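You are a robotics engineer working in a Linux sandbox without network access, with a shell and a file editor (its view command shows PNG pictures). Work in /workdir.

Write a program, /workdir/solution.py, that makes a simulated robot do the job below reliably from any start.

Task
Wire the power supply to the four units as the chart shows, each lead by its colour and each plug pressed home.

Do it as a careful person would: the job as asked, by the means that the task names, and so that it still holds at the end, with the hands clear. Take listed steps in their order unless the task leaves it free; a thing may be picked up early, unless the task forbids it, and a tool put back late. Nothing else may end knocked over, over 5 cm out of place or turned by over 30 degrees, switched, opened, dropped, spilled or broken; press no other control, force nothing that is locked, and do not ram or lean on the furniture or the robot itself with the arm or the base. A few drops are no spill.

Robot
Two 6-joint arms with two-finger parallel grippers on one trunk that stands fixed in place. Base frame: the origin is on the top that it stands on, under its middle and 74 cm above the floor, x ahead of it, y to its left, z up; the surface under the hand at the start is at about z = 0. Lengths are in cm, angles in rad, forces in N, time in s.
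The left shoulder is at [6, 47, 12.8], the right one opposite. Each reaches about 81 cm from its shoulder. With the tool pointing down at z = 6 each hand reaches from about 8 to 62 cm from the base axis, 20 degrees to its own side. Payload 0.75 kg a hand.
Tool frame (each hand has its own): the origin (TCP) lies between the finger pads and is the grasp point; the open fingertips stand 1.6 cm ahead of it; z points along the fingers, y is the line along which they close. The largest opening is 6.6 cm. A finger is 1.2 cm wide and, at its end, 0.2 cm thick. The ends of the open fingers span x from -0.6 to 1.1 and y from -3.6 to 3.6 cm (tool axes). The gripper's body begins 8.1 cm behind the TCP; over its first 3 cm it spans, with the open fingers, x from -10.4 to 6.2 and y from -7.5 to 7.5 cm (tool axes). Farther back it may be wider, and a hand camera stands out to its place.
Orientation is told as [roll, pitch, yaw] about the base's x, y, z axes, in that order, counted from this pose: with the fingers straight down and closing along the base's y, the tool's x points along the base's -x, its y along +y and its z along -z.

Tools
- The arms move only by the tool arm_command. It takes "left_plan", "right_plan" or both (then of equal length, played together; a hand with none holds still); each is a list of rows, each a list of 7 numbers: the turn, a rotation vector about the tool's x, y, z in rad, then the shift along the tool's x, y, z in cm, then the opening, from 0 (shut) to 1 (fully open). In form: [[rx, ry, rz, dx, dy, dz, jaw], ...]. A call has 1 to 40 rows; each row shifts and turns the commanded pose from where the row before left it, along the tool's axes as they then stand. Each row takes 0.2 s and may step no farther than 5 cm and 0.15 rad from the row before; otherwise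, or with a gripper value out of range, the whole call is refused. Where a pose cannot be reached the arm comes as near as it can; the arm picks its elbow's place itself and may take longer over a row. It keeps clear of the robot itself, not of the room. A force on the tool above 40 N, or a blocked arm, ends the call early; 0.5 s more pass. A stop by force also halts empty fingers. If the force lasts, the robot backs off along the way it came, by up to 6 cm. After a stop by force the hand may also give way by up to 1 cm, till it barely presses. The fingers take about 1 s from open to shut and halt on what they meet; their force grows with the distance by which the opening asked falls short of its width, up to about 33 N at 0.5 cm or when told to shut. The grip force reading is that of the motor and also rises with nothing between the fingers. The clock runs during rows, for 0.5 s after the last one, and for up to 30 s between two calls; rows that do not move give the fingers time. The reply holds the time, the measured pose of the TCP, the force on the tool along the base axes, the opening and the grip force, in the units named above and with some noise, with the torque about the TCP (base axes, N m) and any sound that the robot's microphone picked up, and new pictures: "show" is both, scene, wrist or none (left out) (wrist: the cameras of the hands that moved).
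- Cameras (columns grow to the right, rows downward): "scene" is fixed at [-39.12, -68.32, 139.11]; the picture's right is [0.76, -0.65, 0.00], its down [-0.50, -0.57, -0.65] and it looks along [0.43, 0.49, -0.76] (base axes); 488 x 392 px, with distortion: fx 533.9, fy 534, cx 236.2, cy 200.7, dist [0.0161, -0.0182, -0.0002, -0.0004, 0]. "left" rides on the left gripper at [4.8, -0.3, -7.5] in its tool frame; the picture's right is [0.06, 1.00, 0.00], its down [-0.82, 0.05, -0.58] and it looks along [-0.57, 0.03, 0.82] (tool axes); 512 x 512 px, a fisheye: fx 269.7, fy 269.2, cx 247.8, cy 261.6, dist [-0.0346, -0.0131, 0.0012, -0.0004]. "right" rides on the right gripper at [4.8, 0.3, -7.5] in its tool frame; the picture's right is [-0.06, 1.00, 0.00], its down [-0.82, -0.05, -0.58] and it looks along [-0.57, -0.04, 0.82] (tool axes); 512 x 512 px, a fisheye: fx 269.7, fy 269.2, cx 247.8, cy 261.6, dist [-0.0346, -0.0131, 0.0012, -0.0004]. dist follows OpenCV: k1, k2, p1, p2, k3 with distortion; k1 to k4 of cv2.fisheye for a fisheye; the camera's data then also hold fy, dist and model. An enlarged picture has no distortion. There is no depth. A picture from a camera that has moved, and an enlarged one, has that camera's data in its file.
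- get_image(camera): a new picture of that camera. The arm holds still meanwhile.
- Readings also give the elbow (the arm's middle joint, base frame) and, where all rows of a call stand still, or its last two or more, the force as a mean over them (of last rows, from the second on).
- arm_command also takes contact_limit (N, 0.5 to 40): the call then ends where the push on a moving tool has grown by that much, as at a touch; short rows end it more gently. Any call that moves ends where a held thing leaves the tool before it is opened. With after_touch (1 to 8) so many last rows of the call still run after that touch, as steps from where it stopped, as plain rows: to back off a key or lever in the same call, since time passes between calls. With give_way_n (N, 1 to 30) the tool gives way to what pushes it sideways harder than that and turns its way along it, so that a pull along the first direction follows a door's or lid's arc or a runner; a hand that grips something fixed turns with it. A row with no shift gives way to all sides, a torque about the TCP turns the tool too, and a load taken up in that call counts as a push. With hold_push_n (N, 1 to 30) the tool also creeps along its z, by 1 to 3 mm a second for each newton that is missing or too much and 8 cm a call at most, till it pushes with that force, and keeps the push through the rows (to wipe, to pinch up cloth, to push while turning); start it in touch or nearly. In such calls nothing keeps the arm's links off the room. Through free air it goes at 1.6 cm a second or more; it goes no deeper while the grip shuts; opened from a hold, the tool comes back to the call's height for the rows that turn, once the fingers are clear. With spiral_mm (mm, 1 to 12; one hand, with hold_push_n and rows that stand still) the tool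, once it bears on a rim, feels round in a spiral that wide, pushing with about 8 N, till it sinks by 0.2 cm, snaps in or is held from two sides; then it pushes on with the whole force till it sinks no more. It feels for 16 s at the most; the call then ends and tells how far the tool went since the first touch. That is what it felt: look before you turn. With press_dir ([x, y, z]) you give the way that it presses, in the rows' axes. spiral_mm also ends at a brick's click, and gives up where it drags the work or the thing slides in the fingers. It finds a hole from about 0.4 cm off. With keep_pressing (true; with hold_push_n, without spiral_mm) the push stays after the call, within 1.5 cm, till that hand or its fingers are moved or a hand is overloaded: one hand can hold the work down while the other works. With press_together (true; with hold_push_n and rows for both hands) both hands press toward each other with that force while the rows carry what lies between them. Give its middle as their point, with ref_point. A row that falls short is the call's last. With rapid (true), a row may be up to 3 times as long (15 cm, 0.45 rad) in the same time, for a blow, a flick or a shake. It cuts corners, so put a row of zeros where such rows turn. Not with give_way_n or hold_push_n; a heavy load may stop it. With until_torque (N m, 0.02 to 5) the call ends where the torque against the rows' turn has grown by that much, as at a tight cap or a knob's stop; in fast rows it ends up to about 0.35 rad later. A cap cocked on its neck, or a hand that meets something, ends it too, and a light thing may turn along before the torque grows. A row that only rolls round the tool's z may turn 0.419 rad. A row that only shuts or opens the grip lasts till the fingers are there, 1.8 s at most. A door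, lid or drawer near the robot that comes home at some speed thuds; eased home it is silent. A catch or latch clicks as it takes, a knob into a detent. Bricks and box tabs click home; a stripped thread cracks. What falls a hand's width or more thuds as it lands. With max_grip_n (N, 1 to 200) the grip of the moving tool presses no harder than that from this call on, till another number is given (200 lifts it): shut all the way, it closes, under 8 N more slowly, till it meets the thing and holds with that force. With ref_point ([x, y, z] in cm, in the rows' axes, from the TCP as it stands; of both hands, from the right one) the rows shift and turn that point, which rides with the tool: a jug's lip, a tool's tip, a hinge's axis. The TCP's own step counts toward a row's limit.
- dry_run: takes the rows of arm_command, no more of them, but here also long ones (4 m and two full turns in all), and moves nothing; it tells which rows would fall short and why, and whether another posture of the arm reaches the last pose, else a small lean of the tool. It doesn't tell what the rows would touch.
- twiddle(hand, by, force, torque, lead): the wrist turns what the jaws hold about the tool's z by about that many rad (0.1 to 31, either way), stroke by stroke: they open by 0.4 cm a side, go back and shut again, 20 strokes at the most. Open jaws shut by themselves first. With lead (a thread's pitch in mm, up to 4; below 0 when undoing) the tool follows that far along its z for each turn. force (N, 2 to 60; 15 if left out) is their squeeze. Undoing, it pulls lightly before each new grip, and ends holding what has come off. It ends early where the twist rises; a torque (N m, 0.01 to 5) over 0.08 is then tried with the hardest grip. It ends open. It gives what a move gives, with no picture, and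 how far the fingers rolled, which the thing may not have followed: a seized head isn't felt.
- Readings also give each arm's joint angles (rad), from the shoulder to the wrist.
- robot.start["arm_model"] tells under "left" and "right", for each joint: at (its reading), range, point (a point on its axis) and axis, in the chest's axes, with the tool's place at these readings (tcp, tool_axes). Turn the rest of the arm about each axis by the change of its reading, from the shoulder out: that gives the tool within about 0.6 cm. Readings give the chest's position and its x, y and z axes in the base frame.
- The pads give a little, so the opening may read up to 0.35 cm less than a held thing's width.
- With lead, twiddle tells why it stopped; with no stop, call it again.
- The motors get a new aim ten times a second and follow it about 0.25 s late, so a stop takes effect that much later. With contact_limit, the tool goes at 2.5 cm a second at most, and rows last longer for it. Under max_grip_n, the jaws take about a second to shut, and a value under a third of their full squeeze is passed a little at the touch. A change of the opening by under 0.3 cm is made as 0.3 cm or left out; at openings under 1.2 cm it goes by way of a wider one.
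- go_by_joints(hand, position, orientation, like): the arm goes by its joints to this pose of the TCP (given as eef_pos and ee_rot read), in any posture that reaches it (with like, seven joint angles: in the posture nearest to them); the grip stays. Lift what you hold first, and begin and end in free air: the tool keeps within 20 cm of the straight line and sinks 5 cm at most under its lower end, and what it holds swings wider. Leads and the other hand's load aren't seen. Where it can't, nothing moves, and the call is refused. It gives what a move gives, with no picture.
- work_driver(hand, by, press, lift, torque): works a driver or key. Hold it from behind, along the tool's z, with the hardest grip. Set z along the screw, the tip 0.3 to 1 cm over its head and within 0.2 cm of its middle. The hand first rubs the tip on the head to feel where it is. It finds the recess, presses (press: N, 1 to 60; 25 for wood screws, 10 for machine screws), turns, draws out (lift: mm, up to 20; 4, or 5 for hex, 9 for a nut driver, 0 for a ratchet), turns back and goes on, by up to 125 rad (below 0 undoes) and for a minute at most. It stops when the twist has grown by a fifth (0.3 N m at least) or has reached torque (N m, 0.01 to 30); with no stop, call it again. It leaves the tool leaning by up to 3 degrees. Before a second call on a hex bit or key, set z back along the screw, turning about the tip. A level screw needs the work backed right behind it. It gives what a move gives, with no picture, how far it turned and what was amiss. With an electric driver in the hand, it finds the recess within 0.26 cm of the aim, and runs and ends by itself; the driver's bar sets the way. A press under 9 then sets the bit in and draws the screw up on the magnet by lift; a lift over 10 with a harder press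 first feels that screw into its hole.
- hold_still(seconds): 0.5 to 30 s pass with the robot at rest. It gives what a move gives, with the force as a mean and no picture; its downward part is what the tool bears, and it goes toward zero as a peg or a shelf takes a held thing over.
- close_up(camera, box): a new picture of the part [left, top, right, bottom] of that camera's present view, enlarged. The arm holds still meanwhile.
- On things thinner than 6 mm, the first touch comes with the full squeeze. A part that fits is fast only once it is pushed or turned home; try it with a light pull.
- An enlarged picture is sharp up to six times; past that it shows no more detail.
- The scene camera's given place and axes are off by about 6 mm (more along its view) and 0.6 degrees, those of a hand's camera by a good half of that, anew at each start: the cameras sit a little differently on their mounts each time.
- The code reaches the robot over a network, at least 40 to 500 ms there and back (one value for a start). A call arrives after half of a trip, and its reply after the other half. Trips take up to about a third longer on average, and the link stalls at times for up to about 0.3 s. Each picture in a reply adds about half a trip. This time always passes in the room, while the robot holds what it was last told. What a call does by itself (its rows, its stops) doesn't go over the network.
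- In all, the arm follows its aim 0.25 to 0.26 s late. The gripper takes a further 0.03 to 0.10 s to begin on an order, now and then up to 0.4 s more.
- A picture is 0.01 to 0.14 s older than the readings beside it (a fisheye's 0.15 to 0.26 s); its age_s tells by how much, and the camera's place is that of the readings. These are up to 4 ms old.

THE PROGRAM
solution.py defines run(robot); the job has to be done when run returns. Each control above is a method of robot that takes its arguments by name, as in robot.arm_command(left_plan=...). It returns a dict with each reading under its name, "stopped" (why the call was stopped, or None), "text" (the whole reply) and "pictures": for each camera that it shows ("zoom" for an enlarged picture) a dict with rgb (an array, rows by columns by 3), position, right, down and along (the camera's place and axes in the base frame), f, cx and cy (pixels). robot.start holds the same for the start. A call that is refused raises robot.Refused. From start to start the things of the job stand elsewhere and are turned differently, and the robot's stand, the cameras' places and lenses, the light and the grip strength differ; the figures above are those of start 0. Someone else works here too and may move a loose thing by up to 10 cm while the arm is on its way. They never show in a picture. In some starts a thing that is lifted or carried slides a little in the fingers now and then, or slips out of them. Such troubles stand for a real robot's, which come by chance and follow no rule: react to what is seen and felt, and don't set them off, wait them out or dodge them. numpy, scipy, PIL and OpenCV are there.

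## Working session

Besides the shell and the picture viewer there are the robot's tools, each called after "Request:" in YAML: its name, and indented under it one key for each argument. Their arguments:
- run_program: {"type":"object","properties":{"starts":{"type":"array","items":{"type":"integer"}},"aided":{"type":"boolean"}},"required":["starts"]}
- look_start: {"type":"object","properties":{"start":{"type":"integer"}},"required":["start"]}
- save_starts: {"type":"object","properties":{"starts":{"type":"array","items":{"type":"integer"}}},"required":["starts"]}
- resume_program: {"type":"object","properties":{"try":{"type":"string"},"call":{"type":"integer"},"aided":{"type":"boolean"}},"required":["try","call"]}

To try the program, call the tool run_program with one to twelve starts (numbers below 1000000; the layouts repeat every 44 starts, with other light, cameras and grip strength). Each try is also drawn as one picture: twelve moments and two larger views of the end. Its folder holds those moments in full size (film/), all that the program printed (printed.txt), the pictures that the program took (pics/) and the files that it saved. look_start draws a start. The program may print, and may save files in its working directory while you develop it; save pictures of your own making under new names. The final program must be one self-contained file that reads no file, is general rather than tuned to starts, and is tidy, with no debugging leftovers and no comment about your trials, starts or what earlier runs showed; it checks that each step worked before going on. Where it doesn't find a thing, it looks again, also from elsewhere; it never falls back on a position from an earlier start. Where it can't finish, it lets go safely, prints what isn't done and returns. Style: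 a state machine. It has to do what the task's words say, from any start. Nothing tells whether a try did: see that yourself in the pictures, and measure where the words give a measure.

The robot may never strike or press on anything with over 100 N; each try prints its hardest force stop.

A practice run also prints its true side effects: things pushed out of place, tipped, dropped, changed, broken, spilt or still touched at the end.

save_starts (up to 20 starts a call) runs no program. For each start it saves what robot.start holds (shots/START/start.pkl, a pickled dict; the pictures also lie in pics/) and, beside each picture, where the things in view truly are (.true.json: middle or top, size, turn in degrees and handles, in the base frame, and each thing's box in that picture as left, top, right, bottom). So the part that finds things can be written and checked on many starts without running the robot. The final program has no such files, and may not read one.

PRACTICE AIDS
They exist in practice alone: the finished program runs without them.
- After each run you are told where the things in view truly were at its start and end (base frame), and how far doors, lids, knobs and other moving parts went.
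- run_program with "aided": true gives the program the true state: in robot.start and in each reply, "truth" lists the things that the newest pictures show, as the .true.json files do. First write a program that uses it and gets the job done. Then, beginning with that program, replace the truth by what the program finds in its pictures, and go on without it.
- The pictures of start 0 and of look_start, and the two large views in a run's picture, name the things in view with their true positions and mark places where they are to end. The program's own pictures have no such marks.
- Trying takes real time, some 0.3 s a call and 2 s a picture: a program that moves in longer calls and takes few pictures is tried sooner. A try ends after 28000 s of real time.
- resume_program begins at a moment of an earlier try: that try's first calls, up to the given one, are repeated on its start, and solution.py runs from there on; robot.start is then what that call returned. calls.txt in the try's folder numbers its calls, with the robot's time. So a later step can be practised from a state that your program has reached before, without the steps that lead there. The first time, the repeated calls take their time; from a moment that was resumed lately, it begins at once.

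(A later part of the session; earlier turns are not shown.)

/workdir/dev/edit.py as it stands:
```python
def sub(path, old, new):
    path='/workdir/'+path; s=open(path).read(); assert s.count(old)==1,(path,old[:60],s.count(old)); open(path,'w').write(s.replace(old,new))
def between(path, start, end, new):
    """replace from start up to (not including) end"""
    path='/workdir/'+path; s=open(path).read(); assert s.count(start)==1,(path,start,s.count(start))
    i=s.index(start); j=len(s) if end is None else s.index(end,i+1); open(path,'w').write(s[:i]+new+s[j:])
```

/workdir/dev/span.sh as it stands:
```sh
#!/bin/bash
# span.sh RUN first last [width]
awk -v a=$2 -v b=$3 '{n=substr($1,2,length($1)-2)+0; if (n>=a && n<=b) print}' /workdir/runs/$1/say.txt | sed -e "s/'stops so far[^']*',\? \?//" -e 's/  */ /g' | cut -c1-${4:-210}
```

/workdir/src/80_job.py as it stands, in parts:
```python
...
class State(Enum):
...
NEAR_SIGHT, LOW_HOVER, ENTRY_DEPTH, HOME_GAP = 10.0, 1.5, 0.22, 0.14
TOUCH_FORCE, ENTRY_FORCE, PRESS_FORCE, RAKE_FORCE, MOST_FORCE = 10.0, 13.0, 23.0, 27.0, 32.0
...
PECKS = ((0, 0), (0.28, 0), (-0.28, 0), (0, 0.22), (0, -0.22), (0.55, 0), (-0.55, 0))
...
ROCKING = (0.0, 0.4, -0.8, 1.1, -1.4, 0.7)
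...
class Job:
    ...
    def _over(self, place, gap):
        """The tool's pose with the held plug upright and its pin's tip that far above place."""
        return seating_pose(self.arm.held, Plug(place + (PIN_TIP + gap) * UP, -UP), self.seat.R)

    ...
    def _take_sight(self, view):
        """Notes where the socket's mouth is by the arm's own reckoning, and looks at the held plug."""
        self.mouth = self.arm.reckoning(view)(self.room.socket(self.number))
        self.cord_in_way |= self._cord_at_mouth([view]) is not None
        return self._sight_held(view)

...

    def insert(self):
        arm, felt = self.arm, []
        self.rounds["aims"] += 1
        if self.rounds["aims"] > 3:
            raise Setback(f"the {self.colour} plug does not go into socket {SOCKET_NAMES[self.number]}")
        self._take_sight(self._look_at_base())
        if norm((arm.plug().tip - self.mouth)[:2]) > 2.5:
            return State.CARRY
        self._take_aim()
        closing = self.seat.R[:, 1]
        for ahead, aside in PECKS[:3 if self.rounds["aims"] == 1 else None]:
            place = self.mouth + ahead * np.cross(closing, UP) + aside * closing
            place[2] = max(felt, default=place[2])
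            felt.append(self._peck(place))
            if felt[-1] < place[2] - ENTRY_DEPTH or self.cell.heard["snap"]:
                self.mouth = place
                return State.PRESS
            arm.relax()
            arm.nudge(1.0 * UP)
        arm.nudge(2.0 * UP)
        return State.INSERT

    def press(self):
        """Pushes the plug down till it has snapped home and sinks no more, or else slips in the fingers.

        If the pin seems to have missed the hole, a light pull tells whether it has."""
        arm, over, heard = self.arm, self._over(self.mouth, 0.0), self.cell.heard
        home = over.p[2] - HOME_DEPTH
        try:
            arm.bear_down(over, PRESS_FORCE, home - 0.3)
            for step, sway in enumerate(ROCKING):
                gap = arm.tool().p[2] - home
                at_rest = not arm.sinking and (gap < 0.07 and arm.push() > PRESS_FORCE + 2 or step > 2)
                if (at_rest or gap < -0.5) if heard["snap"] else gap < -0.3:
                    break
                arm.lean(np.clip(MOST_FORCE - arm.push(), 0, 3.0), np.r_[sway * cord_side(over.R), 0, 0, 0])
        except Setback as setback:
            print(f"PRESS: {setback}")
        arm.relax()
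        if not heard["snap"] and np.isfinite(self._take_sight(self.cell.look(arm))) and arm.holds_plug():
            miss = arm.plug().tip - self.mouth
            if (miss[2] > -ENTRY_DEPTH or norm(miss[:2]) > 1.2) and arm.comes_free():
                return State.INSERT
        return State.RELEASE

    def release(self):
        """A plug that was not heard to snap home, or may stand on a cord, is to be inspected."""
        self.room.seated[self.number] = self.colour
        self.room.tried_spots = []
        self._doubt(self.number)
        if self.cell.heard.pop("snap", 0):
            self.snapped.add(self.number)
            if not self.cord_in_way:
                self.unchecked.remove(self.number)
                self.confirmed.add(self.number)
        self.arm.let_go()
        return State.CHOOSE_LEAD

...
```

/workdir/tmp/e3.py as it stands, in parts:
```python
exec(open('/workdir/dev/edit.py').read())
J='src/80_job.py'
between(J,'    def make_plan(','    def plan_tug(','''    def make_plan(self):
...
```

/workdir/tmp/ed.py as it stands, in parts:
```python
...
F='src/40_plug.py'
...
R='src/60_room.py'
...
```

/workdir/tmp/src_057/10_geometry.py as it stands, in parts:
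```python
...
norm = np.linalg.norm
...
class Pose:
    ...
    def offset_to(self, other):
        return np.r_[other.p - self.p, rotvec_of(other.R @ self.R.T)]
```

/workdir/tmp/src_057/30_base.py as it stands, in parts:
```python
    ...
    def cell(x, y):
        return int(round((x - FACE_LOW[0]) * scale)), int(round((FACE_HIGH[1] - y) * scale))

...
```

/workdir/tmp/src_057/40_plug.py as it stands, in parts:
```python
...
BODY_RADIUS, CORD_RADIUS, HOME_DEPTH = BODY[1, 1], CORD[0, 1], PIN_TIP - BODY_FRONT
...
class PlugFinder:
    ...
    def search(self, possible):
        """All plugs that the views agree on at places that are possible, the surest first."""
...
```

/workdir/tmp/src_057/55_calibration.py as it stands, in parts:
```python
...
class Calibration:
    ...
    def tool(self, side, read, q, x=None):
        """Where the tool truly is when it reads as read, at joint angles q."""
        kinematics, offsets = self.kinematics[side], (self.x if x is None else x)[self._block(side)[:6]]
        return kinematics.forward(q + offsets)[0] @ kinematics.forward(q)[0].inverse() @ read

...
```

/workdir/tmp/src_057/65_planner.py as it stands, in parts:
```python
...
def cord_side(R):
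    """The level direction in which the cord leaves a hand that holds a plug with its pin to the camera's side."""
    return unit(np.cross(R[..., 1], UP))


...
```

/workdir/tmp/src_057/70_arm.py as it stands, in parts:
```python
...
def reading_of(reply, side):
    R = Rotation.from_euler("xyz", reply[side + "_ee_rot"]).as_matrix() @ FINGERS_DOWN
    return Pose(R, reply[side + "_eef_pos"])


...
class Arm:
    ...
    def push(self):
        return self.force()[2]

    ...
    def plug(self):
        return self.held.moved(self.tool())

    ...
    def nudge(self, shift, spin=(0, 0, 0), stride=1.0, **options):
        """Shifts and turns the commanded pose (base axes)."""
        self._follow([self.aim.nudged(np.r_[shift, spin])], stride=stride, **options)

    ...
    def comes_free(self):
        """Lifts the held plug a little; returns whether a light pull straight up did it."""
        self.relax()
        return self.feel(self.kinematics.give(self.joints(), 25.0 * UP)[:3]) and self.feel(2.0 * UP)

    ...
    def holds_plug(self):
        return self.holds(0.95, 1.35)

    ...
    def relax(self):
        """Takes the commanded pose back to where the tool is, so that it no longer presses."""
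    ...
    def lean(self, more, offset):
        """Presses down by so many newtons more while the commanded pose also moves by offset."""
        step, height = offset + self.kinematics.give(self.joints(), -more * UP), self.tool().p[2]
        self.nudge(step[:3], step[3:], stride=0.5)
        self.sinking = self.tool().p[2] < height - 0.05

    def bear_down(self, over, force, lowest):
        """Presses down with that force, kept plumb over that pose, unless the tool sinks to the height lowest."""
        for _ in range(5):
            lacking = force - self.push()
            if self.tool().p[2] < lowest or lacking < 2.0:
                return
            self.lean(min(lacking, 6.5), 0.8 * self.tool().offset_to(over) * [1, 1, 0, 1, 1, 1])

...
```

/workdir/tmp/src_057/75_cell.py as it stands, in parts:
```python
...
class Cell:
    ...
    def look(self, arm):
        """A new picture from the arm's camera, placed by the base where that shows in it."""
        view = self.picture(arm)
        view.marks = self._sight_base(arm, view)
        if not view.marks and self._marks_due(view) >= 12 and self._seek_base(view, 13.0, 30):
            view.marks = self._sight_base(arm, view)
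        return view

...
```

```bash
cd /workdir && dev/span.sh 059_start79 710 727 170 | grep -v "note"; dev/span.sh 059_start79 73 92 170; cat dev/rows.py | head -30
```

```text
[710] nudge [ 0.1 -0.11 -0.17] tip [-0.08 0.09 0.26] F [1.6 1.7 3.7] 1.15
[711] nudge [ 0.06 -0.06 -0.04] tip [ 0.12 -0.12 0.13] F [-0.7 -2. 2.5] 1.15
[712] nudge [-0.09 0.09 0.05] tip [ 0.08 -0.15 -0.05] F [2. 1.6 3.1] 1.15
[712] bear 13.0 [43.39 1.63 7.45]
[713] nudge [-0.2 -0.11 -1.21] tip [ 0.01 -0.12 -0.19] F [-12.9 -9.8 8.4] 1.15
[714] nudge [-0.14 -0.08 -0.86] tip [-0.01 -0.12 -0.27] F [ 1. -3.1 12.3] 1.15
[714] pecked 0.27
[714] == press green t=1032 wall=2244
[714] bear 23.0 [43.39 1.63 7.45]
[715] nudge [-0.16 -0.16 -1.21] tip [-0.01 -0.12 -0.44] F [-5.2 -7.6 19.5] 1.15
[716] nudge [-0.09 -0.04 -0.65] tip [-0.03 -0.02 -0.57] F [-9.1 -9. 20.9] 1.15
[717] nudge [-0.04 -0.07 -0.39] tip [-0.04 0.02 -0.65] F [-2.4 -5.5 22.2] 1.15
[718] nudge [-0.07 -0.12 -0.56] tip [-0.07 0.08 -0.76] F [-5.8 -7.5 25.8] 1.15
[719] nudge [-0.21 0.26 -0.56] tip [-0.05 0.08 -1.2 ] F [-14.2 -14.8 26.9] 1.19
[720] HEARD snap
[720] nudge [ 0.2 -0.87 -0.56] tip [-0.08 0.09 -1.33] F [10.1 7.7 26.1] 1.15
[722] relax ["stopped in row 3 (right hand): the force on the tool changed by as much as was asked; the commanded pose now lies on the row's line, as far along as the too
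[722] == release green t=1042 wall=2275
[723] relax ["stopped in row 2 (right hand): the force on the tool changed by as much as was asked; the commanded pose now lies on the row's line, as far along as the too
[724] grip 2.6 2.55 [43.28 1.75 6.15]
[725] == choose_lead green t=1046 wall=2285
[725] == find_plugs green t=1046 wall=2285
[74] look left marks 17 tool [28.8 22.99 12.23] resid [-0.02 -0.06 0.03]
[76] look left marks 13 tool [29.15 22.63 8.19] resid [-0.03 -0.04 0.04]
[81] grip 0.0 5.6 [28.75 22.78 5.07]
[91] !! SETBACK raise_base the left arm was stopped ['stopped in row 1 (left hand): the held thing left the tool; the commanded pose is now the measured one']
[91] == recover red t=172 wall=286
[92] snag [-0. -0. -2.] [18.58 2.01 3.76] [-1.5 -3.3 -1.8]
# python dev/rows.py run first last : commanded path of these calls
exec(open('/workdir/dev/load.py').read())
first,d=pickle.load(open(f'/workdir/runs/{sys.argv[1]}/log.pkl','rb'))
for i in range(int(sys.argv[2]),int(sys.argv[3])+1):
    n,kw,r=d[i-1]; prev=next(x[2] for x in d[i-2::-1] if 'left_eef_pos' in x[2])
    side=next((s for s in SIDES if s+'_plan' in kw),None)
    print(i,n,side,{k:v for k,v in kw.items() if not k.endswith('_plan')})
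    if side:
        p=reading_of(prev,side)
        for k,row in enumerate(kw[side+'_plan']):
            p=p@Pose(turn(row[:3]),row[3:6])
            if k%int(sys.argv[4] if len(sys.argv)>4 else 1)==0 or k==len(kw[side+'_plan'])-1: print('    ',k+1,p.p,'z',p.R[:,2],'x',p.R[:,0])
    if 'left_eef_pos' in r:
        for s in ([side] if side else SIDES): print('  ->',s,r[s+'_eef_pos'],'F',r[s+'_contact_force'],'M',r[s+'_moment'],'q',r[s+'_joint angles'],r['stopped'])
```

```bash
cd /workdir && dev/span.sh 059_start82 486 680 200 | grep -E "==|held|pecked|HEARD|picked" | head -48; cat dev/pics.py
```

```text
[487] picked 1.18 [ 0.22 -0. 1.47] ax[0.73 0. 0.68] s0.00
[487] == carry red t=834 wall=1694
[491] == insert red t=849 wall=1732
[493] held [0.1 0.01 1.64] ax[ 0.8 -0. 0.6] s0.90 change 0.03 world [28.27 15.32 9.38] ax[ 0.09 0.04 -0.99] s0.90 tip [-0.1 0.08 2.5 ] TRUE [7.8, 12.4, 1.1] y-161 t65 [28.3, 15.3, 9.3] y-59 t5
[496] held [0.14 0.02 1.62] ax[ 0.78 -0. 0.63] s0.85 change 0.04 world [28.24 15.3 8.24] ax[-0.03 -0. -1. ] s0.85 tip [-0.44 -0.07 1.39] TRUE [12.3, 11.1, 1.1] y-110 t65 [28.2, 15.3, 8.3] y-59 t1
[503] pecked 0.18
[514] pecked 0.15
[524] pecked -0.17
[527] == insert red t=891 wall=1938
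[529] held [0.14 0.02 1.56] ax[0.85 0.03 0.52] s0.88 change 0.34 world [28.52 15.69 8.31] ax[ 0.09 0.03 -1. ] s0.88 tip [0.16 0.44 1.53] TRUE [12.3, 11.1, 1.1] y-110 t65 [28.5, 15.7, 8.4] y-60 t7
[532] held [0.13 0.02 1.58] ax[0.86 0.03 0.52] s0.91 change 0.01 world [28.6 15.35 9.26] ax[ 0.04 -0.01 -1. ] s0.91 tip [ 0.07 -0.01 2.46] TRUE [12.3, 11.1, 1.1] y-110 t65 [28.6, 15.3, 9.4] y-60 t3
[541] pecked 0.15
[553] pecked 0.13
[562] pecked -0.23
[570] pecked 0.06
[579] pecked 0.03
[589] pecked 0.02
[598] pecked 0.04
[601] == insert red t=978 wall=2330
[603] held [0.11 0.01 1.58] ax[ 0.88 -0. 0.48] s0.92 change 0.11 world [28.67 15.74 8.38] ax[ 0. 0.07 -1. ] s0.92 tip [0.06 0.58 1.51] TRUE [12.6, 11.1, 1.1] y-107 t65 [28.7, 15.8, 8.4] y-61 t5
[606] held [0.09 0.01 1.63] ax[ 0.86 -0. 0.51] s0.92 change 0.12 world [28.74 15.21 8.6 ] ax[-0.02 -0. -1. ] s0.92 tip [ 0.13 -0.12 1.74] TRUE [12.6, 11.1, 1.1] y-107 t65 [28.8, 15.2, 8.6] y-59 t2
[612] pecked 0.18
[624] pecked 0.12
[633] pecked -0.16
[643] pecked 0.01
[654] pecked 0.02
[663] pecked 0.03
[672] pecked 0.00
[675] == insert red t=1063 wall=2733
[675] == recover red t=1063 wall=2733
[678] == relay red t=1068 wall=2754
# python dev/pics.py run cols size idx...   -> tmp/m.png of the pictures of these calls (1-based)
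exec(open('/workdir/dev/load.py').read())
d=pickle.load(open(f'/workdir/runs/{sys.argv[1]}/log.pkl','rb'))[1]; ims=[]
for i in map(int,sys.argv[4:]):
    for c,p in d[i-1][2]['pictures'].items():
        im=cv2.imdecode(p['rgb'],1)[...,::-1].copy(); im=cv2.resize(im,(int(sys.argv[3]),)*2,interpolation=cv2.INTER_AREA)
        cv2.putText(im,f'{i} {c}',(4,16),0,.55,(255,255,255),2); ims.append(im)
cols=int(sys.argv[2])
while len(ims)%cols: ims.append(0*ims[0])
cv2.imwrite('/workdir/tmp/m.png',np.vstack([np.hstack(ims[i:i+cols]) for i in range(0,len(ims),cols)]))
```

```bash
cd /workdir && cat > dev/t_heave.py <<'EOF'
exec(open('/workdir/dev/load.py').read())
first,d=pickle.load(open(f'/workdir/runs/{sys.argv[1]}/log.pkl','rb'))
s=sys.argv[2]
for a,b in zip(sys.argv[3::2],sys.argv[4::2]):
    p0=None
    for i in range(int(a),int(b)+1):
        r=d[i-1][2]
        if s+'_eef_pos' not in r: continue
        p=reading_of(r,s); p0=p0 or p
        o=p0.offset_to(p)
        print(i,o[:3],np.degrees(o[3:]).round(0),'F',r[s+'_contact_force'],r[s+'_opening'],r[s+'_gripper_force'],r.get('heard',''),'STOP' if r['stopped'] else '')
    print('z',p0.R[:,2])
EOF
python3 dev/t_heave.py 059_start79 left 81 91 251 261; grep -h -E "raised|SETBACK raise_base" runs/05[0-9]_*/say.txt | cut -c1-90; grep -n "HOME_DEPTH\|PIN_TIP.*=" src/40_plug.py | head -4
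```

```text
81 [0. 0. 0.] [0. 0. 0.] F [-2.0, 1.9, 3.0] 5.6 22.8  
82 [0.02 0.01 0.01] [ 0. -0.  0.] F [-5.4, 4.3, -14.6] 5.6 22.7  
83 [0.02 0.02 0.07] [ 0. -0.  0.] F [-5.8, 5.4, -16.2] 5.6 22.8  
84 [0.06 0.02 0.12] [0. 0. 0.] F [-2.0, 0.7, -20.8] 5.6 23.1  
85 [0.17 0.11 0.17] [ 0.  0. -0.] F [-3.5, 3.5, -23.0] 5.6 22.5  
86 [0.24 0.1  0.3 ] [ 0.  0. -0.] F [-5.1, 5.1, -23.4] 5.6 23.1  
87 [0.35 0.16 0.37] [ 1.  0. -0.] F [-0.4, -0.8, -23.3] 5.6 23.1  
88 [0.4  0.18 0.52] [ 1.  0. -0.] F [-3.2, 3.8, -25.2] 5.6 22.7  
89 [0.63 0.18 0.71] [ 1.  0. -1.] F [-4.2, 5.3, -25.3] 5.6 22.4  
90 [0.73 0.15 0.9 ] [ 0.  0. -1.] F [-4.8, 3.8, -25.8] 5.6 23.0  
91 [ 1.96 -0.96  3.31] [-3. -3. -1.] F [-1.0, 1.2, -0.4] 0.0 16.3  STOP
z [ 0.06  0.02 -1.  ]
251 [0. 0. 0.] [0. 0. 0.] F [-2.5, 1.2, -14.0] 5.6 23.1  
252 [0.02 0.02 0.  ] [-0. -0. -0.] F [-4.9, 5.0, -21.0] 5.6 23.0  
253 [0.08 0.04 0.17] [ 0. -0. -0.] F [-7.1, 7.8, -20.3] 5.6 22.8  
254 [0.09 0.04 0.18] [ 0. -0. -0.] F [-3.1, 1.9, -22.1] 5.6 22.8  
255 [0.17 0.05 0.26] [ 0.  0. -0.] F [-0.4, 0.0, -23.1] 5.6 23.2  
256 [0.26 0.11 0.43] [ 1.  0. -0.] F [-1.6, 2.7, -25.2] 5.6 23.0  
257 [0.29 0.1  0.57] [ 1.  0. -0.] F [-1.4, 1.5, -26.1] 5.6 23.8  
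258 [0.35 0.1  0.78] [ 0.  0. -0.] F [-2.0, 1.5, -25.7] 5.6 22.7  
259 [0.49 0.14 1.08] [ 0. -0. -0.] F [-1.7, 3.4, -25.9] 5.6 22.9  
260 [0.69 0.15 1.46] [ 0. -0. -0.] F [-2.9, 4.3, -25.1] 5.6 23.7  
261 [0.91 0.12 1.76] [ 0. -0. -0.] F [-3.0, 4.3, -22.5] 5.6 22.8  
z [ 0.05  0.02 -1.  ]
[75]   raised [ 0.7  -0.52  1.01] [-0.4, -0.5, -25.5] 5.6
[81]   raised [ 1.12 -0.4   1.88] [-5.4, 5.9, -25.1] 5.59
[75]   raised [ 1.06 -0.54  1.81] [-5.7, 5.4, -24.1] 5.58
[67] !! SETBACK raise_base the right arm was stopped ['stopped in row 1 (right hand): the 
[69]   raised [0.26 0.66 1.59] [-2.7, -5.1, -23.0] 5.59
[74]   raised [-0.28  1.18  2.53] [-3.5, -2.8, -24.0] 5.61
[177]   raised [0.91 0.22 1.98] [-3.8, 6.7, -26.8] 5.58
[84]   raised [0.33 0.05 2.  ] [-4.6, 5.8, -28.0] 5.6
[72]   raised [ 1.14 -0.2   2.06] [-4.5, 6.4, -25.1] 5.59
[82]   raised [ 0.67 -0.87  1.93] [-6.5, 4.8, -26.1] 5.59
[68]   raised [-0.22  1.4   2.02] [-2.3, 2.1, -21.9] 5.59
[70]   raised [0.64 0.82 3.27] [-2.1, 11.7, -24.2] 5.59
[74]   raised [0.78 0.05 2.06] [-3.3, 5.5, -24.7] 5.59
[74]   raised [0.93 0.18 1.79] [-4.7, 5.1, -25.5] 5.61
[93]   raised [ 1.09 -0.77  1.3 ] [-4.1, 0.2, -21.6] 5.59
[228]   raised [ 0.13 -0.53  2.23] [-3.8, 5.0, -26.5] 5.59
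[92]   raised [-0.28  1.34  2.53] [-4.3, -4.3, -25.0] 5.6
[191]   raised [ 0.78 -0.09  1.9 ] [-3.0, 3.0, -24.0] 5.6
[108]   raised [ 0.27 -0.42  1.85] [-4.1, 4.4, -26.6] 5.59
[90]   raised [ 0.52 -0.54  2.05] [-6.1, 5.5, -25.7] 5.59
[102]   raised [ 1.22 -0.95  1.87] [-4.5, 2.8, -26.4] 5.6
[91] !! SETBACK raise_base the left arm was stopped ['stopped in row 1 (left hand): the he
[154] !! SETBACK raise_base the left arm was stopped ['stopped in row 1 (left hand): the h
[207] !! SETBACK raise_base the left arm was stopped ['stopped in row 1 (left hand): the h
[261]   raised [0.33 0.35 1.55] [-3.0, 4.3, -22.5] 5.6
[87]   raised [0.68 0.27 2.19] [-1.2, -4.4, -21.8] 5.62
10:PIN_TIP, BODY_FRONT, BODY_REAR, RELIEF_END = PIN[0, 0], BODY[0, 0], BODY[-1, 0], RELIEF[-1, 0]
11:BODY_RADIUS, CORD_RADIUS, HOME_DEPTH = BODY[1, 1], CORD[0, 1], PIN_TIP - BODY_FRONT
```

```bash
cd /workdir && cat > dev/t_grip.py <<'EOF'
import pickle, glob, numpy as np, re, os
out={}
for f in sorted(glob.glob('/workdir/runs/0[3-5]*/log.pkl')):
    st=int(f.split('start')[1].split('/')[0])
    say=open(f.replace('log.pkl','say.txt')).read()
    if st in out and 'raise_base' not in say: continue
    try: d=pickle.load(open(f,'rb'))[1]
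    except Exception: continue
    g={s:[r[s+'_gripper_force'] for _,_,r in d if s+'_opening' in r and 1.0<r[s+'_opening']<1.3] for s in ('left','right')}
    u={s:[r[s+'_gripper_force'] for _,_,r in d if s+'_opening' in r and 5.5<r[s+'_opening']<5.7 and r[s+'_gripper_force']>10] for s in ('left','right')}
    m=lambda v: round(float(np.median(v))) if v else 0
    if m(g['left']) or m(u['left']) or m(u['right']): out[st]=(m(g['left']),m(g['right']),m(u['left']),m(u['right']),say.count('raised'),say.count('SETBACK raise_base'))
print(sorted(max(v[:2]) for v in out.values()))
print(sorted((max(v[2:4]),k,v[4],v[5]) for k,v in out.items() if v[4]+v[5]))
EOF
python3 dev/t_grip.py
```

```text
[23, 23, 23, 23, 24, 24, 25, 26, 26, 27, 27, 27, 27, 27, 28, 28, 28, 28, 28, 28, 28, 28, 29, 29, 29, 29, 29, 30, 30, 30, 30, 31, 31, 31, 31, 31, 31, 31, 31, 32, 32, 32, 32, 33, 33, 33, 33, 33, 33, 33, 33, 33, 33, 33, 33, 33, 33, 33, 33, 33, 33, 33, 33, 33, 33, 33, 33, 33, 33, 33, 33, 33, 33, 33, 33, 33, 33, 33, 33, 33, 33, 33]
[(23, 79, 1, 3), (23, 113, 1, 0), (24, 77, 1, 0), (26, 52, 1, 0), (26, 75, 1, 0), (27, 82, 1, 0), (27, 105, 2, 0), (27, 107, 1, 0), (27, 108, 1, 0), (28, 49, 1, 0), (28, 67, 1, 0), (28, 69, 1, 0), (28, 73, 1, 0), (28, 93, 1, 0), (29, 20, 1, 0), (29, 46, 1, 0), (30, 13, 1, 0), (30, 57, 1, 0), (30, 151, 1, 0), (31, 62, 1, 0), (31, 63, 1, 0), (31, 71, 1, 0), (31, 96, 1, 0), (31, 115, 1, 0), (31, 149, 2, 0), (32, 54, 1, 0), (33, 23, 1, 0), (33, 26, 1, 0), (33, 27, 1, 0), (33, 29, 1, 0), (33, 44, 1, 0), (33, 61, 2, 0), (33, 64, 1, 0), (33, 70, 1, 0), (33, 78, 1, 0), (33, 88, 1, 0), (33, 90, 1, 0), (33, 95, 0, 1), (33, 98, 1, 0), (33, 101, 1, 0), (33, 106, 1, 0), (33, 114, 1, 0), (33, 119, 2, 0), (33, 158, 1, 0)]
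```

```bash
cd /workdir && cat > dev/t_cut.py <<'EOF'
import glob,re,pickle,sys
import numpy as np
NAMES=["A","B","C","D","PUMP","BRUSH","LAMP","HEATER"]
for f in sorted(glob.glob('/workdir/runs/05[69]*/say.txt')):
    L=open(f).read().split('\n'); d=None
    for i,l in enumerate(L):
        if '== press' in l:
            j=i+1
            while '==' not in L[j]: j+=1
            blk=L[i:j]; z=[];F=[];snap=None; last=int(re.match(r'\[(\d+)',l)[1])
            for b in blk:
                if 'relax' in b: nxt=int(re.match(r'\[(\d+)',b)[1]); break
                if 'HEARD snap' in b: snap=len(z)
                m=re.search(r'^\[(\d+)\].*nudge.*tip \[(.*?)\] F \[(.*?)\]',b)
                if m: z.append(float(m[2].split()[2])); F.append(float(m[3].split()[2])); last=int(m[1])
            cut=nxt-last>1
            if snap is not None and (cut or snap>=len(z)-1):
                print(f.split('/')[-2],l.split()[0],l.split()[3],'cut' if cut else '', 'snap@',snap-len(z),z[-4:],F[-2:])
EOF
python3 dev/t_cut.py; sed -n 4,12p src/40_plug.py
```

```text
059_start149 [290] yellow cut snap@ -5 [-0.96, -0.98, -1.0, -1.18] [24.7, 25.8]
059_start149 [495] green cut snap@ -3 [-0.97, -0.98, -1.02] [22.6, 25.0]
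059_start75 [259] yellow cut snap@ -3 [-0.37, -0.78, -0.78, -0.8] [25.2, 27.1]
059_start76 [352] green cut snap@ -4 [-0.79, -0.78, -0.88, -1.07] [29.7, 25.0]
059_start77 [501] green cut snap@ -3 [-0.74, -0.75, -0.77] [23.3, 27.6]
059_start79 [714] green cut snap@ -1 [-0.65, -0.76, -1.2, -1.33] [26.9, 26.1]
059_start82 [440] green cut snap@ -3 [-0.93, -0.94, -0.94] [21.9, 24.2]
059_start83 [568] green cut snap@ -2 [-0.49, -0.96, -0.97] [24.1, 25.0]

# The plug's profile: places along it, counted from its middle toward the pin, and radii.
PIN = np.array([(2.27, 0.157), (2.105, 0.272), (1.345, 0.272)])
BODY = np.array([(1.345, 0.562), (1.227, 0.639), (-1.106, 0.639), (-1.33, 0.528)])
RELIEF = np.array([(-1.33, 0.392), (-2.27, 0.282)])
CORD = np.array([(-2.27, 0.18), (-3.2, 0.18)])
PIN_TIP, BODY_FRONT, BODY_REAR, RELIEF_END = PIN[0, 0], BODY[0, 0], BODY[-1, 0], RELIEF[-1, 0]
BODY_RADIUS, CORD_RADIUS, HOME_DEPTH = BODY[1, 1], CORD[0, 1], PIN_TIP - BODY_FRONT
```

```bash
cd /workdir && cat > /tmp/e.py <<'EOF'
exec(open('/workdir/dev/edit.py').read())
J='src/80_job.py'
sub(J, '''        closing = self.seat.R[:, 1]
        for ahead, aside in PECKS[:3 if self.rounds["aims"] == 1 else None]:
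''', '''        closing, pecks = self.seat.R[:, 1], PECKS[:3 if self.rounds["aims"] == 1 else None]
        for k in range(len(pecks) + 1):
            ahead, aside = pecks[k if k < len(pecks) else np.argmin(felt)]
''')
sub(J, '''    def insert(self):
''', '''    def insert(self):
        """Feels for the hole round the place aimed at, and last of all once more where the pin went deepest."""
''')
between(J, '    def press(self):', '    def release(self):', '''    def press(self):
        """Pushes the plug down till it has snapped home and sinks no more, or else slips in the fingers.

        A snap only counts if a further push follows it. If the pin seems to have missed, a light pull tells."""
        arm, over, heard = self.arm, self._over(self.mouth, 0.0), self.cell.heard
        home, pressed_on = over.p[2] - HOME_DEPTH, False
        try:
            arm.bear_down(over, PRESS_FORCE, home - 0.3)
            for step, sway in enumerate(ROCKING):
                gap, snapped = arm.tool().p[2] - home, heard["snap"] > 0
                at_rest = not arm.sinking and (gap < 0.07 and arm.push() > PRESS_FORCE + 2 or step > 2)
                done = (at_rest or pressed_on and gap < -0.5) if snapped else gap < -0.3
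                if not done:
                    arm.lean(np.clip(MOST_FORCE - arm.push(), 0, 3.0), np.r_[sway * cord_side(over.R), 0, 0, 0])
                pressed_on = snapped
                if done:
                    break
        except Setback as setback:
            print(f"PRESS: {setback}")
        arm.relax()
        if not heard["snap"] and np.isfinite(self._take_sight(self.cell.look(arm))) and arm.holds_plug():
            miss = arm.plug().tip - self.mouth
            if (miss[2] > -ENTRY_DEPTH or norm(miss[:2]) > 1.2) and arm.comes_free():
                return State.INSERT
        if not pressed_on:
            heard.pop("snap", 0)
        return State.RELEASE

''')
EOF
python3 /tmp/e.py; dev/span.sh 059_start82 741 784 200 | grep -v "note\|look " | sed -e 's/nudge \[[^]]*\]//' | cut -c1-190
```

```text
[743] loose [15.28 11.09 0.64] ax[-0.95 0.28 -0.15] s0.97 inhand [-0.01 0.18 1.34] F 3.4 TRUE [15.3, 11.1, 0.8] y-99 t82 [28.6, 15.3, 6.0] y-37 t0
[746] loose [15.25 11.14 0.64] ax[-0.97 0.25 -0.02] s0.96 inhand [0.01 0.2 1.35] F 2.5 TRUE [15.3, 11.1, 0.8] y-100 t83 [28.6, 15.3, 6.0] y-37 t0
[747] grip 0.0 1.18 [15.77 10.57 1.7 ]
[748] picked 1.18 [0.01 0. 1.35] ax[ 0.92 -0. 0.39] s0.00
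[748] == carry red t=1179 wall=3052
[749] == insert red t=1187 wall=3082
[750] cord at mouth 180 1
[751] held [ 1.03 -0.07 0.51] ax[ 0.98 -0.04 0.21] s0.91 change 1.71 world [38.42 29.38 9.01] ax[ 0.05 0.19 -0.98] s0.91 tip [0.28 1.49 2.12] TRUE [38.1, 28.4, 9.0] y-179 t4 [28.6, 15.3, 6.0
[754] held [ 1.3 -0.11 0.17] ax[ 0.98 -0.05 0.19] s0.78 change 0.49 world [38.67 28.81 8.09] ax[ 0.02 0.03 -1. ] s0.78 tip [0.47 0.54 1.23] TRUE [38.2, 27.5, 8.6] y-178 t14 [28.6, 15.3, 6.0]
[757] held [ 1.16 -0.11 0.19] ax[ 0.99 -0.05 0.09] s0.89 change 0.23 world [38.3 28.48 8.52] ax[ 0.04 0.08 -1. ] s0.89 tip [0.16 0.33 1.66] TRUE [37.8, 27.3, 8.9] y-179 t17 [28.6, 15.3, 6.0]
[758]  tip [-0.06 -0.08 0.96] F [0.1 0.9 2.9] 1.18
[759]  tip [-0.32 -0.07 0.47] F [-7.8 -0.5 2.8] 1.18
[760]  tip [-0.17 -0.09 0.29] F [-8.2 -1. 2.9] 1.18
[761]  tip [-0.07 -0.09 0.21] F [-8. -1.4 2.8] 1.18
[762]  tip [-0.03 -0.09 0.23] F [-9.6 -1. 3.2] 1.18
[763]  tip [0.02 0.01 0.26] F [-8.7 -0.3 3.6] 1.18
[763] bear 13.0 [38.28 28.32 8.12]
[764]  tip [ 0.12 0.07 -0.22] F [ 0.9 -0.5 2.8] 1.15
[765]  tip [ 0.03 0.15 -0.56] F [ 2.2 -0.1 5.3] 1.15
[765] pecked 0.56
[765] == press red t=1204 wall=3145
[765] bear 23.0 [38.28 28.32 8.12]
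[766]  tip [ 0.02 0.15 -0.58] F [ 0.3 1.2 13.5] 1.18
[767]  tip [ 0.02 0.14 -0.6 ] F [-1.8 2.9 22.1] 1.18
[768]  tip [ 0.02 0.16 -0.65] F [ 1.8 3.6 22.1] 1.18
[769]  tip [ 0.1 0.31 -0.83] F [ 4.2 6.1 23.5] 1.18
[770]  tip [ 0.33 0.78 -1.25] F [-2.9 2.7 20.1] 1.22
[771] relax [] [38.55 29.21 6.66] [ 5.1 -0.6 2.4]
[773] held [ 1.23 -0.11 0.18] ax[ 0.99 -0.05 0.14] s0.00 change inf world [38.49 29.25 5.41] ax[-0.01 0.01 -1. ] s0.00 tip [ 0.23 0.93 -1.46] TRUE [38.0, 28.0, 6.3] y176 t46 [28.6, 15.3, 6.0
[773] == release red t=1211 wall=3188
[774] relax [] [38.47 29.19 6.64] [ 6.3 -1.8 3.7]
[775] grip 2.6 2.44 [38.38 29.21 6.61]
[776] == choose_lead red t=1217 wall=3206
[776] == inspect red t=1217 wall=3206
[779] seated A None dist 20 TRUE [33.4, 26.8, 2.6] y126 t51 [28.6, 15.3, 6.0] y-37 t1
[779] cord at mouth 0 1
[782] seated A None dist 19 TRUE [33.4, 26.8, 2.6] y126 t51 [28.6, 15.3, 6.0] y-37 t1
[782] cord at mouth -15 1
```

```bash
cd /workdir && cat > dev/t_helderr.py <<'EOF'
import glob,re,sys
import numpy as np
n=0
for f in sorted(glob.glob(f'/workdir/runs/{sys.argv[1]}*/say.txt')):
    for l in open(f):
        m=re.search(r'^\[(\d+)\]\s+held \[(.*?)\] ax\[(.*?)\] s(\S+) change (\S+) world \[(.*?)\].*TRUE (.*)',l)
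        if m and m[5]!='inf':
            w=np.array(m[6].split(),float); T=[np.array(t.split(','),float) for t in re.findall(r'\[(.*?)\]',m[7])]
            if not T: continue
            e=min((w-t for t in T),key=np.linalg.norm); n+=1
            if np.linalg.norm(e[:2])>0.9 and float(m[5])>0.3: print(f.split('/')[-2],m[1],m[2],'s',m[4],'ch',m[5],e.round(1))
print(n)
EOF
python3 dev/t_helderr.py "05[059]"; python3 dev/pics.py 059_start82 3 330 750 751 757; grep -n "def held" -A32 src/40_plug.py
```

```text
050_start97 627  0.64 -0.01  0.88 s 0.88 ch 1.13 [ 0.4  1.2 -0.1]
055_start110 480  1.23 -0.03  0.7  s 0.83 ch 1.45 [ 0.9  0.5 -0.4]
055_start158 461  0.29 -0.05  0.68 s 0.96 ch 0.67 [1.  0.2 0. ]
059_start76 296 -0.59 -0.03  2.07 s 0.88 ch 2.19 [0.8 1.9 0.2]
059_start76 299 0.4  0.01 0.88 s 0.95 ch 2.39 [1.  0.3 0. ]
059_start76 302 -0.6  -0.12  0.19 s 0.82 ch 2.50 [1.1 0.4 1.3]
059_start76 305  0.19 -0.04  1.15 s 0.95 ch 1.91 [ 1.1  0.7 -0.1]
059_start76 335  0.04 -0.08  1.22 s 0.93 ch 0.36 [ 1.   0.9 -0.1]
059_start76 338 0.37 0.   0.86 s 0.95 ch 1.64 [1.  0.4 0. ]
059_start78 396 0.29 0.08 0.6  s 0.83 ch 0.79 [ 1.  -0.4 -0.1]
059_start82 751  1.03 -0.07  0.51 s 0.91 ch 1.71 [0.3 1.  0. ]
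059_start82 754  1.3  -0.11  0.17 s 0.78 ch 0.49 [ 0.5  1.3 -0.5]
711
200:    def held(self, guess, tool):
201-        """The plug between the fingers of the tool, where it may have slid or swung; None if it does not show."""
202-        seen = self.fit(Guesses([guess], 0.5, 0.1))
203-        if seen.score < 0.78:
204-            slid = [Plug(guess.at(slide), turn(swing * tool.R[:, 1]) @ guess.axis)
205-                    for slide in (-0.8, 0.0, 0.8) for swing in (-0.6, -0.3, 0.0, 0.3, 0.6)]
206-            seen = self.fit(Guesses(slid, 0.4, 0.3))
207-        off_pads = norm(seen.at(np.linspace(RELIEF_END, BODY_FRONT, 12)) - tool(1.1 * UP), axis=1).min()
208-        return self.sharpen(seen) if seen.score > 0.78 and off_pads < 1.2 else None
209-
210-    def rated(self, plug):
211-        """The plug, scored 1 where its silhouette and the patches agree in full and 0 or less where they do not."""
212-        u, v = across(plug.axis)
213-        angles = np.linspace(0, 2 * np.pi, 16, endpoint=False)[:, None]
214-        circle = np.cos(angles) * u + np.sin(angles) * v
215-        grid = np.stack(np.meshgrid(*[np.linspace(-3.2, 3.2, 65)] * 2), axis=-1)
216-        errors, weights = [], []
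217-        for view in self.views:
218-            sight = plug.centre - view.pose.p
219-            plane = np.array(across(unit(sight)))
220-            shape = np.zeros(grid.shape[:2], np.uint8)
221-            for part in (BODY, RELIEF, CORD):
222-                rays = np.concatenate([plug.at(along) + radius * circle for along, radius in part]) - view.pose.p
223-                flat = (rays @ plane.T) * (sight @ sight / np.maximum(rays @ sight, 1e-3))[:, None]
224-                corners = np.round(np.clip(flat + 3.2, -50, 50) * 160).astype(np.int32)
225-                cv2.fillConvexPoly(shape, cv2.convexHull(corners), 1, shift=4)
226-                if part is RELIEF:
227-                    solid = shape.copy()
228-            near = cv2.dilate(solid, cv2.getStructuringElement(cv2.MORPH_ELLIPSE, (11, 11))) > 0
229-            points = plug.centre + grid[near] @ plane
230-            seen = self._seen(view, points)
231-            depth = (view.sample(view.colour_depth(self.colour), view.pixels(points), -9) + 0.4) \
232-                * norm(sight) / view.focal[0]
```

View /workdir/tmp/m.png

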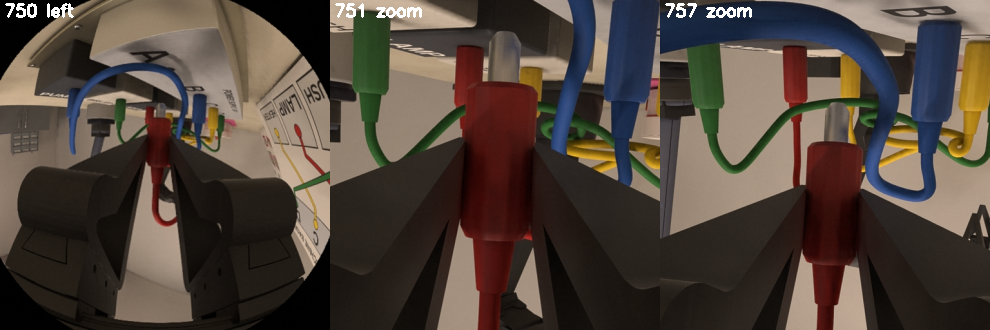

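```bash
cd /workdir && sed -n 40,199p src/40_plug.py; sed -n 236,290p src/40_plug.py; cat dev/load.py | head -40
```

```text
    @property
    def tip(self):
        return self.at(PIN_TIP)

    @property
    def floor(self):
        """The height of whatever the plug rests on."""
        return max(0.0, min(self.centre[2] - BODY_RADIUS, self.tip[2]))

    def settled(self, eye):
        """A plug that seems to lie just off the table or the base's top, moved onto it along the line of sight."""
        sight, height = self.centre - eye, self.centre[2] - BODY_RADIUS
        gaps = [gap for gap in (height, height - TOP) if -0.45 < gap < 0.65 and abs(self.axis[2]) < 0.25]
        if not gaps or unit(sight)[2] > -0.3:
            return self
        return Plug(self.centre - sight * gaps[0] / sight[2], self.axis, self.score)


def plug_outline(centres, axes, eye):
    """Points on each plug's outline as seen from eye, their outward directions, and which part colour from none."""
    c, a = centres[:, None], axes[:, None]
    sight = unit(c - eye)
    facing = np.sum(sight * a, axis=2)
    side = unit(np.cross(a, sight))
    along, radii = np.vstack([SIDE_SAMPLES, SIDE_SAMPLES * [1, -1]]).T
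    points, normals = [c + along[:, None] * a + radii[:, None] * side], [np.sign(radii)[:, None] * side]
    coloured = [(along < BODY_FRONT) & ((along > BODY_REAR) | (np.abs(facing) < 0.7))]
    for (end, rim), (start, radius), angles in END_SAMPLES:
        angles = rad(np.r_[angles, 180 - np.array(angles)])[:, None]
        sight = unit(c + end * a - eye)
        ahead = np.sign(end) * unit(a - np.sum(a * sight, axis=2, keepdims=True) * sight)
        outward = np.cos(angles) * side + np.sin(angles) * ahead
        lengthwise = np.sum(outward * a, axis=2, keepdims=True)
        radial = outward - lengthwise * a
        on_face = np.abs(lengthwise * (end - start)) > norm(radial, axis=2, keepdims=True) * (radius - rim)
        points.append(c + np.where(on_face, end, start) * a + np.where(on_face, rim, radius) * unit(radial))
        normals.append(outward)
        off_middle = np.abs(np.sum((points[-1] - c) * side, axis=2))
        coloured.append((off_middle > 0.3) | (facing > -0.1) if end == BODY_FRONT else off_middle > 0.45)
    return tuple(np.concatenate(parts, axis=1) for parts in (points, normals, coloured))


def behind_blocks(base, eye, points):
    """Whether the machine base stands between eye and each point."""
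    start = base.local(eye)
    way = (base.local(points) - start)[..., None, None, :] + 1e-9
    cuts = (BLOCKS + [[0.1], [-0.1]] - start) / way
    enter, leave = cuts.min(axis=-2).max(axis=-1), cuts.max(axis=-2).min(axis=-1)
    return np.any((enter < leave) & (enter > 0) & (enter < 1), axis=-1)


class Guesses:
    """Plug poses to be refined, trusted to within swing and, at pivot, shift (a length, or three as columns)."""

    def __init__(self, plugs, shift, swing, pivot=0.0):
        self.pivot, self.places = pivot, np.array([plug.at(pivot) for plug in plugs])
        self.axes = np.array([plug.axis for plug in plugs])
        self.sideways = np.array([across(axis) for axis in self.axes])
        self.trust = np.linalg.inv(block_diag(np.dot(shift, np.eye(3)), swing, swing)).T
        self.x = np.zeros((len(plugs), 5))

    def poses(self, change=0.0):
        x = self.x + change
        axes = unit(self.axes + np.einsum("nk,nkj->nj", x[:, 3:], self.sideways))
        return self.places + x[:, :3] - self.pivot * axes, axes

    def improve(self, misses, weight):
        """One damped Gauss-Newton step; misses(centres, axes) gives a row for each guess."""
        r = misses(*self.poses())
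        slope = np.stack([(misses(*self.poses(0.02 * step)) - r) / 0.02 for step in np.eye(5)], axis=2)
        prior = self.trust @ self.trust.T
        normal = np.einsum("nk,nki,nkj->nij", weight, slope, slope) + prior + np.diag([2, 2, 2, 6, 6])
        step = np.linalg.solve(normal, (np.einsum("nk,nki,nk->ni", weight, slope, r) + self.x @ prior)[..., None])
        self.x -= step[..., 0] / np.maximum(1, np.abs(step[..., 0] / [1, 1, 1, 0.35, 0.35]).max(axis=1, keepdims=True))


def fit_edges(view, colour, guesses):
    """The guesses as they come to lie on the edges in an enlarged view, pin included, scored by their strength."""
    image = np.sqrt(cv2.GaussianBlur(view.rgb.astype(np.float32), (0, 0), 1.0) + 4)
    steps = np.arange(-12, 12.1, 0.5)
    for softness in (5, 4, 3, 2, 2, 1.5, 1.2, 1, 1, 1):
        points, normals, _ = plug_outline(*guesses.poses(), view.pose.p)
        pixels = view.pixels(points)
        normals = unit(view.pixels(points + 0.01 * normals) - pixels)
        lines = pixels[:, :, None] + steps[:, None] * normals[:, :, None]
        profiles = view.sample(image, lines.reshape(len(points), -1, 2)).reshape(*lines.shape[:3], 3)
        rise = norm(profiles[:, :, 4:] - profiles[:, :, :-4], axis=-1)
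        clear = view.uncovered(colour, lines.reshape(len(points), -1, 2)).reshape(lines.shape[:3])[..., 2:-2]
        rise *= (rise >= ndimage.maximum_filter1d(rise, 7, axis=-1)) & clear \
            & np.all((lines > 0) & (lines < view.size - 1), axis=(2, 3))[..., None]
        strength = rise / (rise + 0.6) / (1 + (steps[2:-2] / (1.5 * softness)) ** 2)
        edges = pixels + steps[2:-2][strength.argmax(axis=-1), None] * normals

        def misses(centres, axes):
            return np.sum((view.pixels(plug_outline(centres, axes, view.pose.p)[0]) - edges) * normals, axis=-1)

        guesses.improve(misses, strength.max(axis=-1) / softness ** 2)
    scores = np.where(view.uncovered(colour, pixels), strength.max(axis=-1), 0.45).mean(axis=1)
    return map(Plug, *guesses.poses(), scores)


class PlugFinder:
    """Fits the plug's shape to the patches of one colour in views of an unchanged scene, leaving out a known twin's."""

    def __init__(self, views, colour, base, twin=None):
        self.views, self.colour, self.base, self.twin = views, colour, base, twin

    def _seen(self, view, points):
        seen = view.shows(points) & view.uncovered(self.colour, view.pixels(points)) \
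            & ~behind_blocks(self.base, view.pose.p, points)
        if self.twin is not None:
            balls = self.twin.at(PLUG_COVER[:, 0]) - view.pose.p
            beside = np.sum(balls ** 2, axis=1) - (unit(points - view.pose.p) @ balls.T) ** 2 > PLUG_COVER[:, 1] ** 2
            seen &= beside.all(axis=-1)
        return seen

    def without(self, twin):
        return PlugFinder(self.views, self.colour, self.base, twin)

    def would_show(self, plug):
        return any(norm(plug.centre - view.pose.p) < 40 and self._seen(view, plug.at(np.array([-2.0, 0.0, 1.5]))).all()
                   for view in self.views)

    def _misses(self, centres, axes):
        """How far each outline point lies from the patch's edge, and the plug under the table, in expected errors."""
        misses = []
        for view in self.views:
            points = plug_outline(centres, axes, view.pose.p)[0]
            pixels = view.pixels(points)
            depth = ndimage.map_coordinates(view.colour_depth(self.colour), np.moveaxis(pixels[..., ::-1], -1, 0),
                                            order=1, mode="nearest") + 0.4
            scale = view.focal[0] / norm(points - view.pose.p, axis=2)
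            misses.append(depth / np.hypot(0.6, 0.025 * scale))
        lowest = centres[:, 2:] + np.minimum(PIN_TIP * axes[:, 2:] - 0.1, -BODY_RADIUS + 0.05)
        return np.concatenate(misses + [np.minimum(lowest, 0) / 0.15], axis=1)

    def _usable(self, centres, axes):
        outlines = [plug_outline(centres, axes, view.pose.p) for view in self.views]
        return np.concatenate([coloured & self._seen(view, points)
                               for view, (points, _, coloured) in zip(self.views, outlines)], axis=1)

    def fit(self, guesses):
        """The guess that comes to agree best with the patches."""
        for softness in (12, 10, 8, 6, 5, 4, 3, 3, 2, 2, 2, 2):
            weight = self._usable(*guesses.poses()) / (1 + (self._misses(*guesses.poses())[:, :-1] / softness) ** 2)
            guesses.improve(self._misses, np.c_[weight, np.ones(len(weight))])
        return max(map(self.rated, map(Plug, *guesses.poses())), key=lambda plug: plug.score)

    def sharpen(self, plug, shift=0.4):
        """The plug as the edges in the first view place it; the patches tell little of its lean toward the camera."""
        view = self.views[0]
        sight = unit(plug.at(BODY_FRONT) - view.pose.p)
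        hinge = unit(np.cross(plug.axis, sight))
        guesses = [plug.swung(hinge * angle, BODY_FRONT).moved(Pose(p=far * sight))
                   for angle in rad(np.arange(-24, 25, 4)) for far in (-0.3, 0.0, 0.3)]
        sharp = max(fit_edges(view, self.colour, Guesses(guesses, shift, 0.3, BODY_FRONT)),
                    key=lambda fit: fit.score - 0.22 * angle_between(fit.axis, plug.axis))
        return Plug(sharp.centre, sharp.axis, plug.score) if sharp.score > 0.36 else plug

            weights.append(np.sum(seen & inside) / solid.sum())
        return Plug(plug.centre, plug.axis, 1 - (sum(errors) + 0.03) / (sum(weights) + 0.03))

    def _pair(self, plug):
        """Two plugs that lie against each other, if that explains the patch that this one fits but poorly."""
        side = unit(np.cross(plug.axis, UP))
        beside = [Plug(plug.at(ahead) + aside * side, level(heading))
                  for ahead in (-1, 1) for aside in (-1.5, 1.5) for heading in np.arange(8) * np.pi / 4]
        first, second = self.without(plug).fit(Guesses(beside, 1.5, 1.5)), plug
        for _ in range(2):
            guesses = [second] + [Plug(second.centre, level(heading)) for heading in np.arange(8) * np.pi / 4]
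            first, second = self.without(first).fit(Guesses(guesses, 1.0, 1.0)), first
        spines = [plug.at(np.linspace(-1.0, 1.0, 5)) for plug in (first, second)]
        distinct = cdist(*spines).min() > 0.9 and any(
            self.without(second)._seen(view, spines[0]).mean() > 0.7 for view in self.views)
        return [first, second] if distinct and min(first.score, second.score) > max(0.75, plug.score) else []

    def search(self, possible):
        """All plugs that the views agree on at places that are possible, the surest first."""
        heights = np.arange(0.65, 9.5, 0.35)
        starts = []
        for view in self.views:
            for pixel, size in zip(*view.blobs(self.colour)):
                points = np.array([view.on_plane(pixel, height) for height in heights])
                thickness = (size + 0.4) * norm(points - view.pose.p, axis=1) / view.focal[0]
                agreement = -4 * np.abs(thickness - BODY_RADIUS) - 0.02 * heights
                for other in self.views:
                    depth = other.sample(other.colour_depth(self.colour), other.pixels(points), -9)
                    agreement += self._seen(other, points) * np.clip(
                        depth * norm(points - other.pose.p, axis=1) / other.focal[0], -0.6, 0.6)
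                k = np.argmax(agreement)
                if 0.38 < thickness[k] < 1.1 and possible(points[k]):
                    starts.append((agreement[k], points[k]))
        headings = np.arange(8) * np.pi / 4
        axes = [-UP] + [[np.cos(heading), np.sin(heading), -dip] for heading in headings for dip in (0, 1)]
        tried, plugs = [], []
        for _, start in sorted(starts, key=lambda pair: -pair[0]):
            if len(tried) < 8 and all(norm(start - point) > 1.1 for point in tried + [p.centre for p in plugs]):
                tried.append(start)
                plugs.append(self.fit(Guesses([Plug(start, axis) for axis in axes], 2.0, 3.0)))
        plugs = [plug for plug in plugs if possible(plug.centre)]
        best, found = max(plugs, key=lambda plug: plug.score, default=None), []
        if best is not None and 0.3 < best.score < 0.85 and best.centre[2] < 2.5:
            plugs += self._pair(best)
        for plug in sorted(plugs, key=lambda plug: -plug.score):
            if plug.score > 0.6 and all(norm(plug.centre - other.centre) > 1.15 for other in found):
                found.append(plug)
        return found
import glob,pickle,sys,json,time
sys.path.insert(0,'/workdir')
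exec(compile(''.join(open(f).read() for f in sorted(glob.glob('/workdir/src/*.py'))),'/workdir/tmp/all.py','exec'))
open('/workdir/tmp/all.py','w').write(''.join(open(f).read() for f in sorted(glob.glob('/workdir/src/*.py'))))
from mont import mont
np.set_printoptions(precision=2,suppress=True,linewidth=170)
def read_pose(r,h): return Pose(Rotation.from_euler('xyz',r[h+'_ee_rot']).as_matrix()@FINGERS_DOWN,r[h+'_eef_pos'])
def truth(rep,name): return [t for t in rep.get('truth',[]) if t['name']==name]
def base_pose(t): return Pose(turn(UP*rad(t['yaw'])),[*t['centre'][:2],0])
def load_run(f):
    d=pickle.load(open(f'/workdir/runs/{f}/log.pkl','rb'))
    def unpack(r):
        r=dict(r); r['pictures']={c:dict(p,rgb=cv2.imdecode(p['rgb'],1) if p['rgb'].ndim<3 else p['rgb']) for c,p in r.get('pictures',{}).items()}; return r
    if isinstance(d,tuple): return unpack(d[0]),[(n,kw,unpack(r)) for n,kw,r in d[1]]
    return unpack(d[0][1]),[(t,{},unpack(r)) for t,r in d[1:]]
class Fake:
    def __init__(s,start): s.start=start
def draw_plug(view,plug,im=None,colour=None):
    im=view.rgb[...,::-1].copy() if im is None else im
    if colour: im[np.abs(view.colour_depth(colour))<.5]=(255,0,255)
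    pts,_,tr=plug_outline(plug.centre[None],plug.axis[None],view.pose.p)
    for p,t,s in zip(view.pixels(pts[0]),tr[0],view.shows(pts[0])): cv2.circle(im,tuple(np.round(p*16).astype(int).tolist()),20,(0,255,0) if t and s else (0,0,255),-1,cv2.LINE_AA,4)
    for a in (PIN_TIP,RELIEF_END): cv2.circle(im,tuple(np.round(view.pixels(plug.at(a))*16).astype(int).tolist()),30,(255,255,0),-1,cv2.LINE_AA,4)
    return im
def replay_views(f,cell,side='left',learn=True):
    """views of a logged run: list of (index, view, truth, tool)"""
    first,log=load_run(f); out=[]; a=cell.arms[side]; last=None
    for i,(n,kw,r) in enumerate(log):
        if side+'_eef_pos' in r: cell.reply=r
        for c,p in r['pictures'].items():
            if c==side:
                v=cell._hand_view(a,p); v.marks=cell._sight_base(a,v); last=v
            elif c=='zoom' and kw.get('camera')==side:
                v=View(p,cell.calibration.mount(side),a.opening(),last.light); v.pose=last.pose; v.marks=last.marks
            else: continue
            out.append((i+1,v,r.get('truth',[]),a.tool()))
    return out
_RUNS={}
def at_calls(run,idx):
    """cell as calibrated before these calls, and their views"""
```

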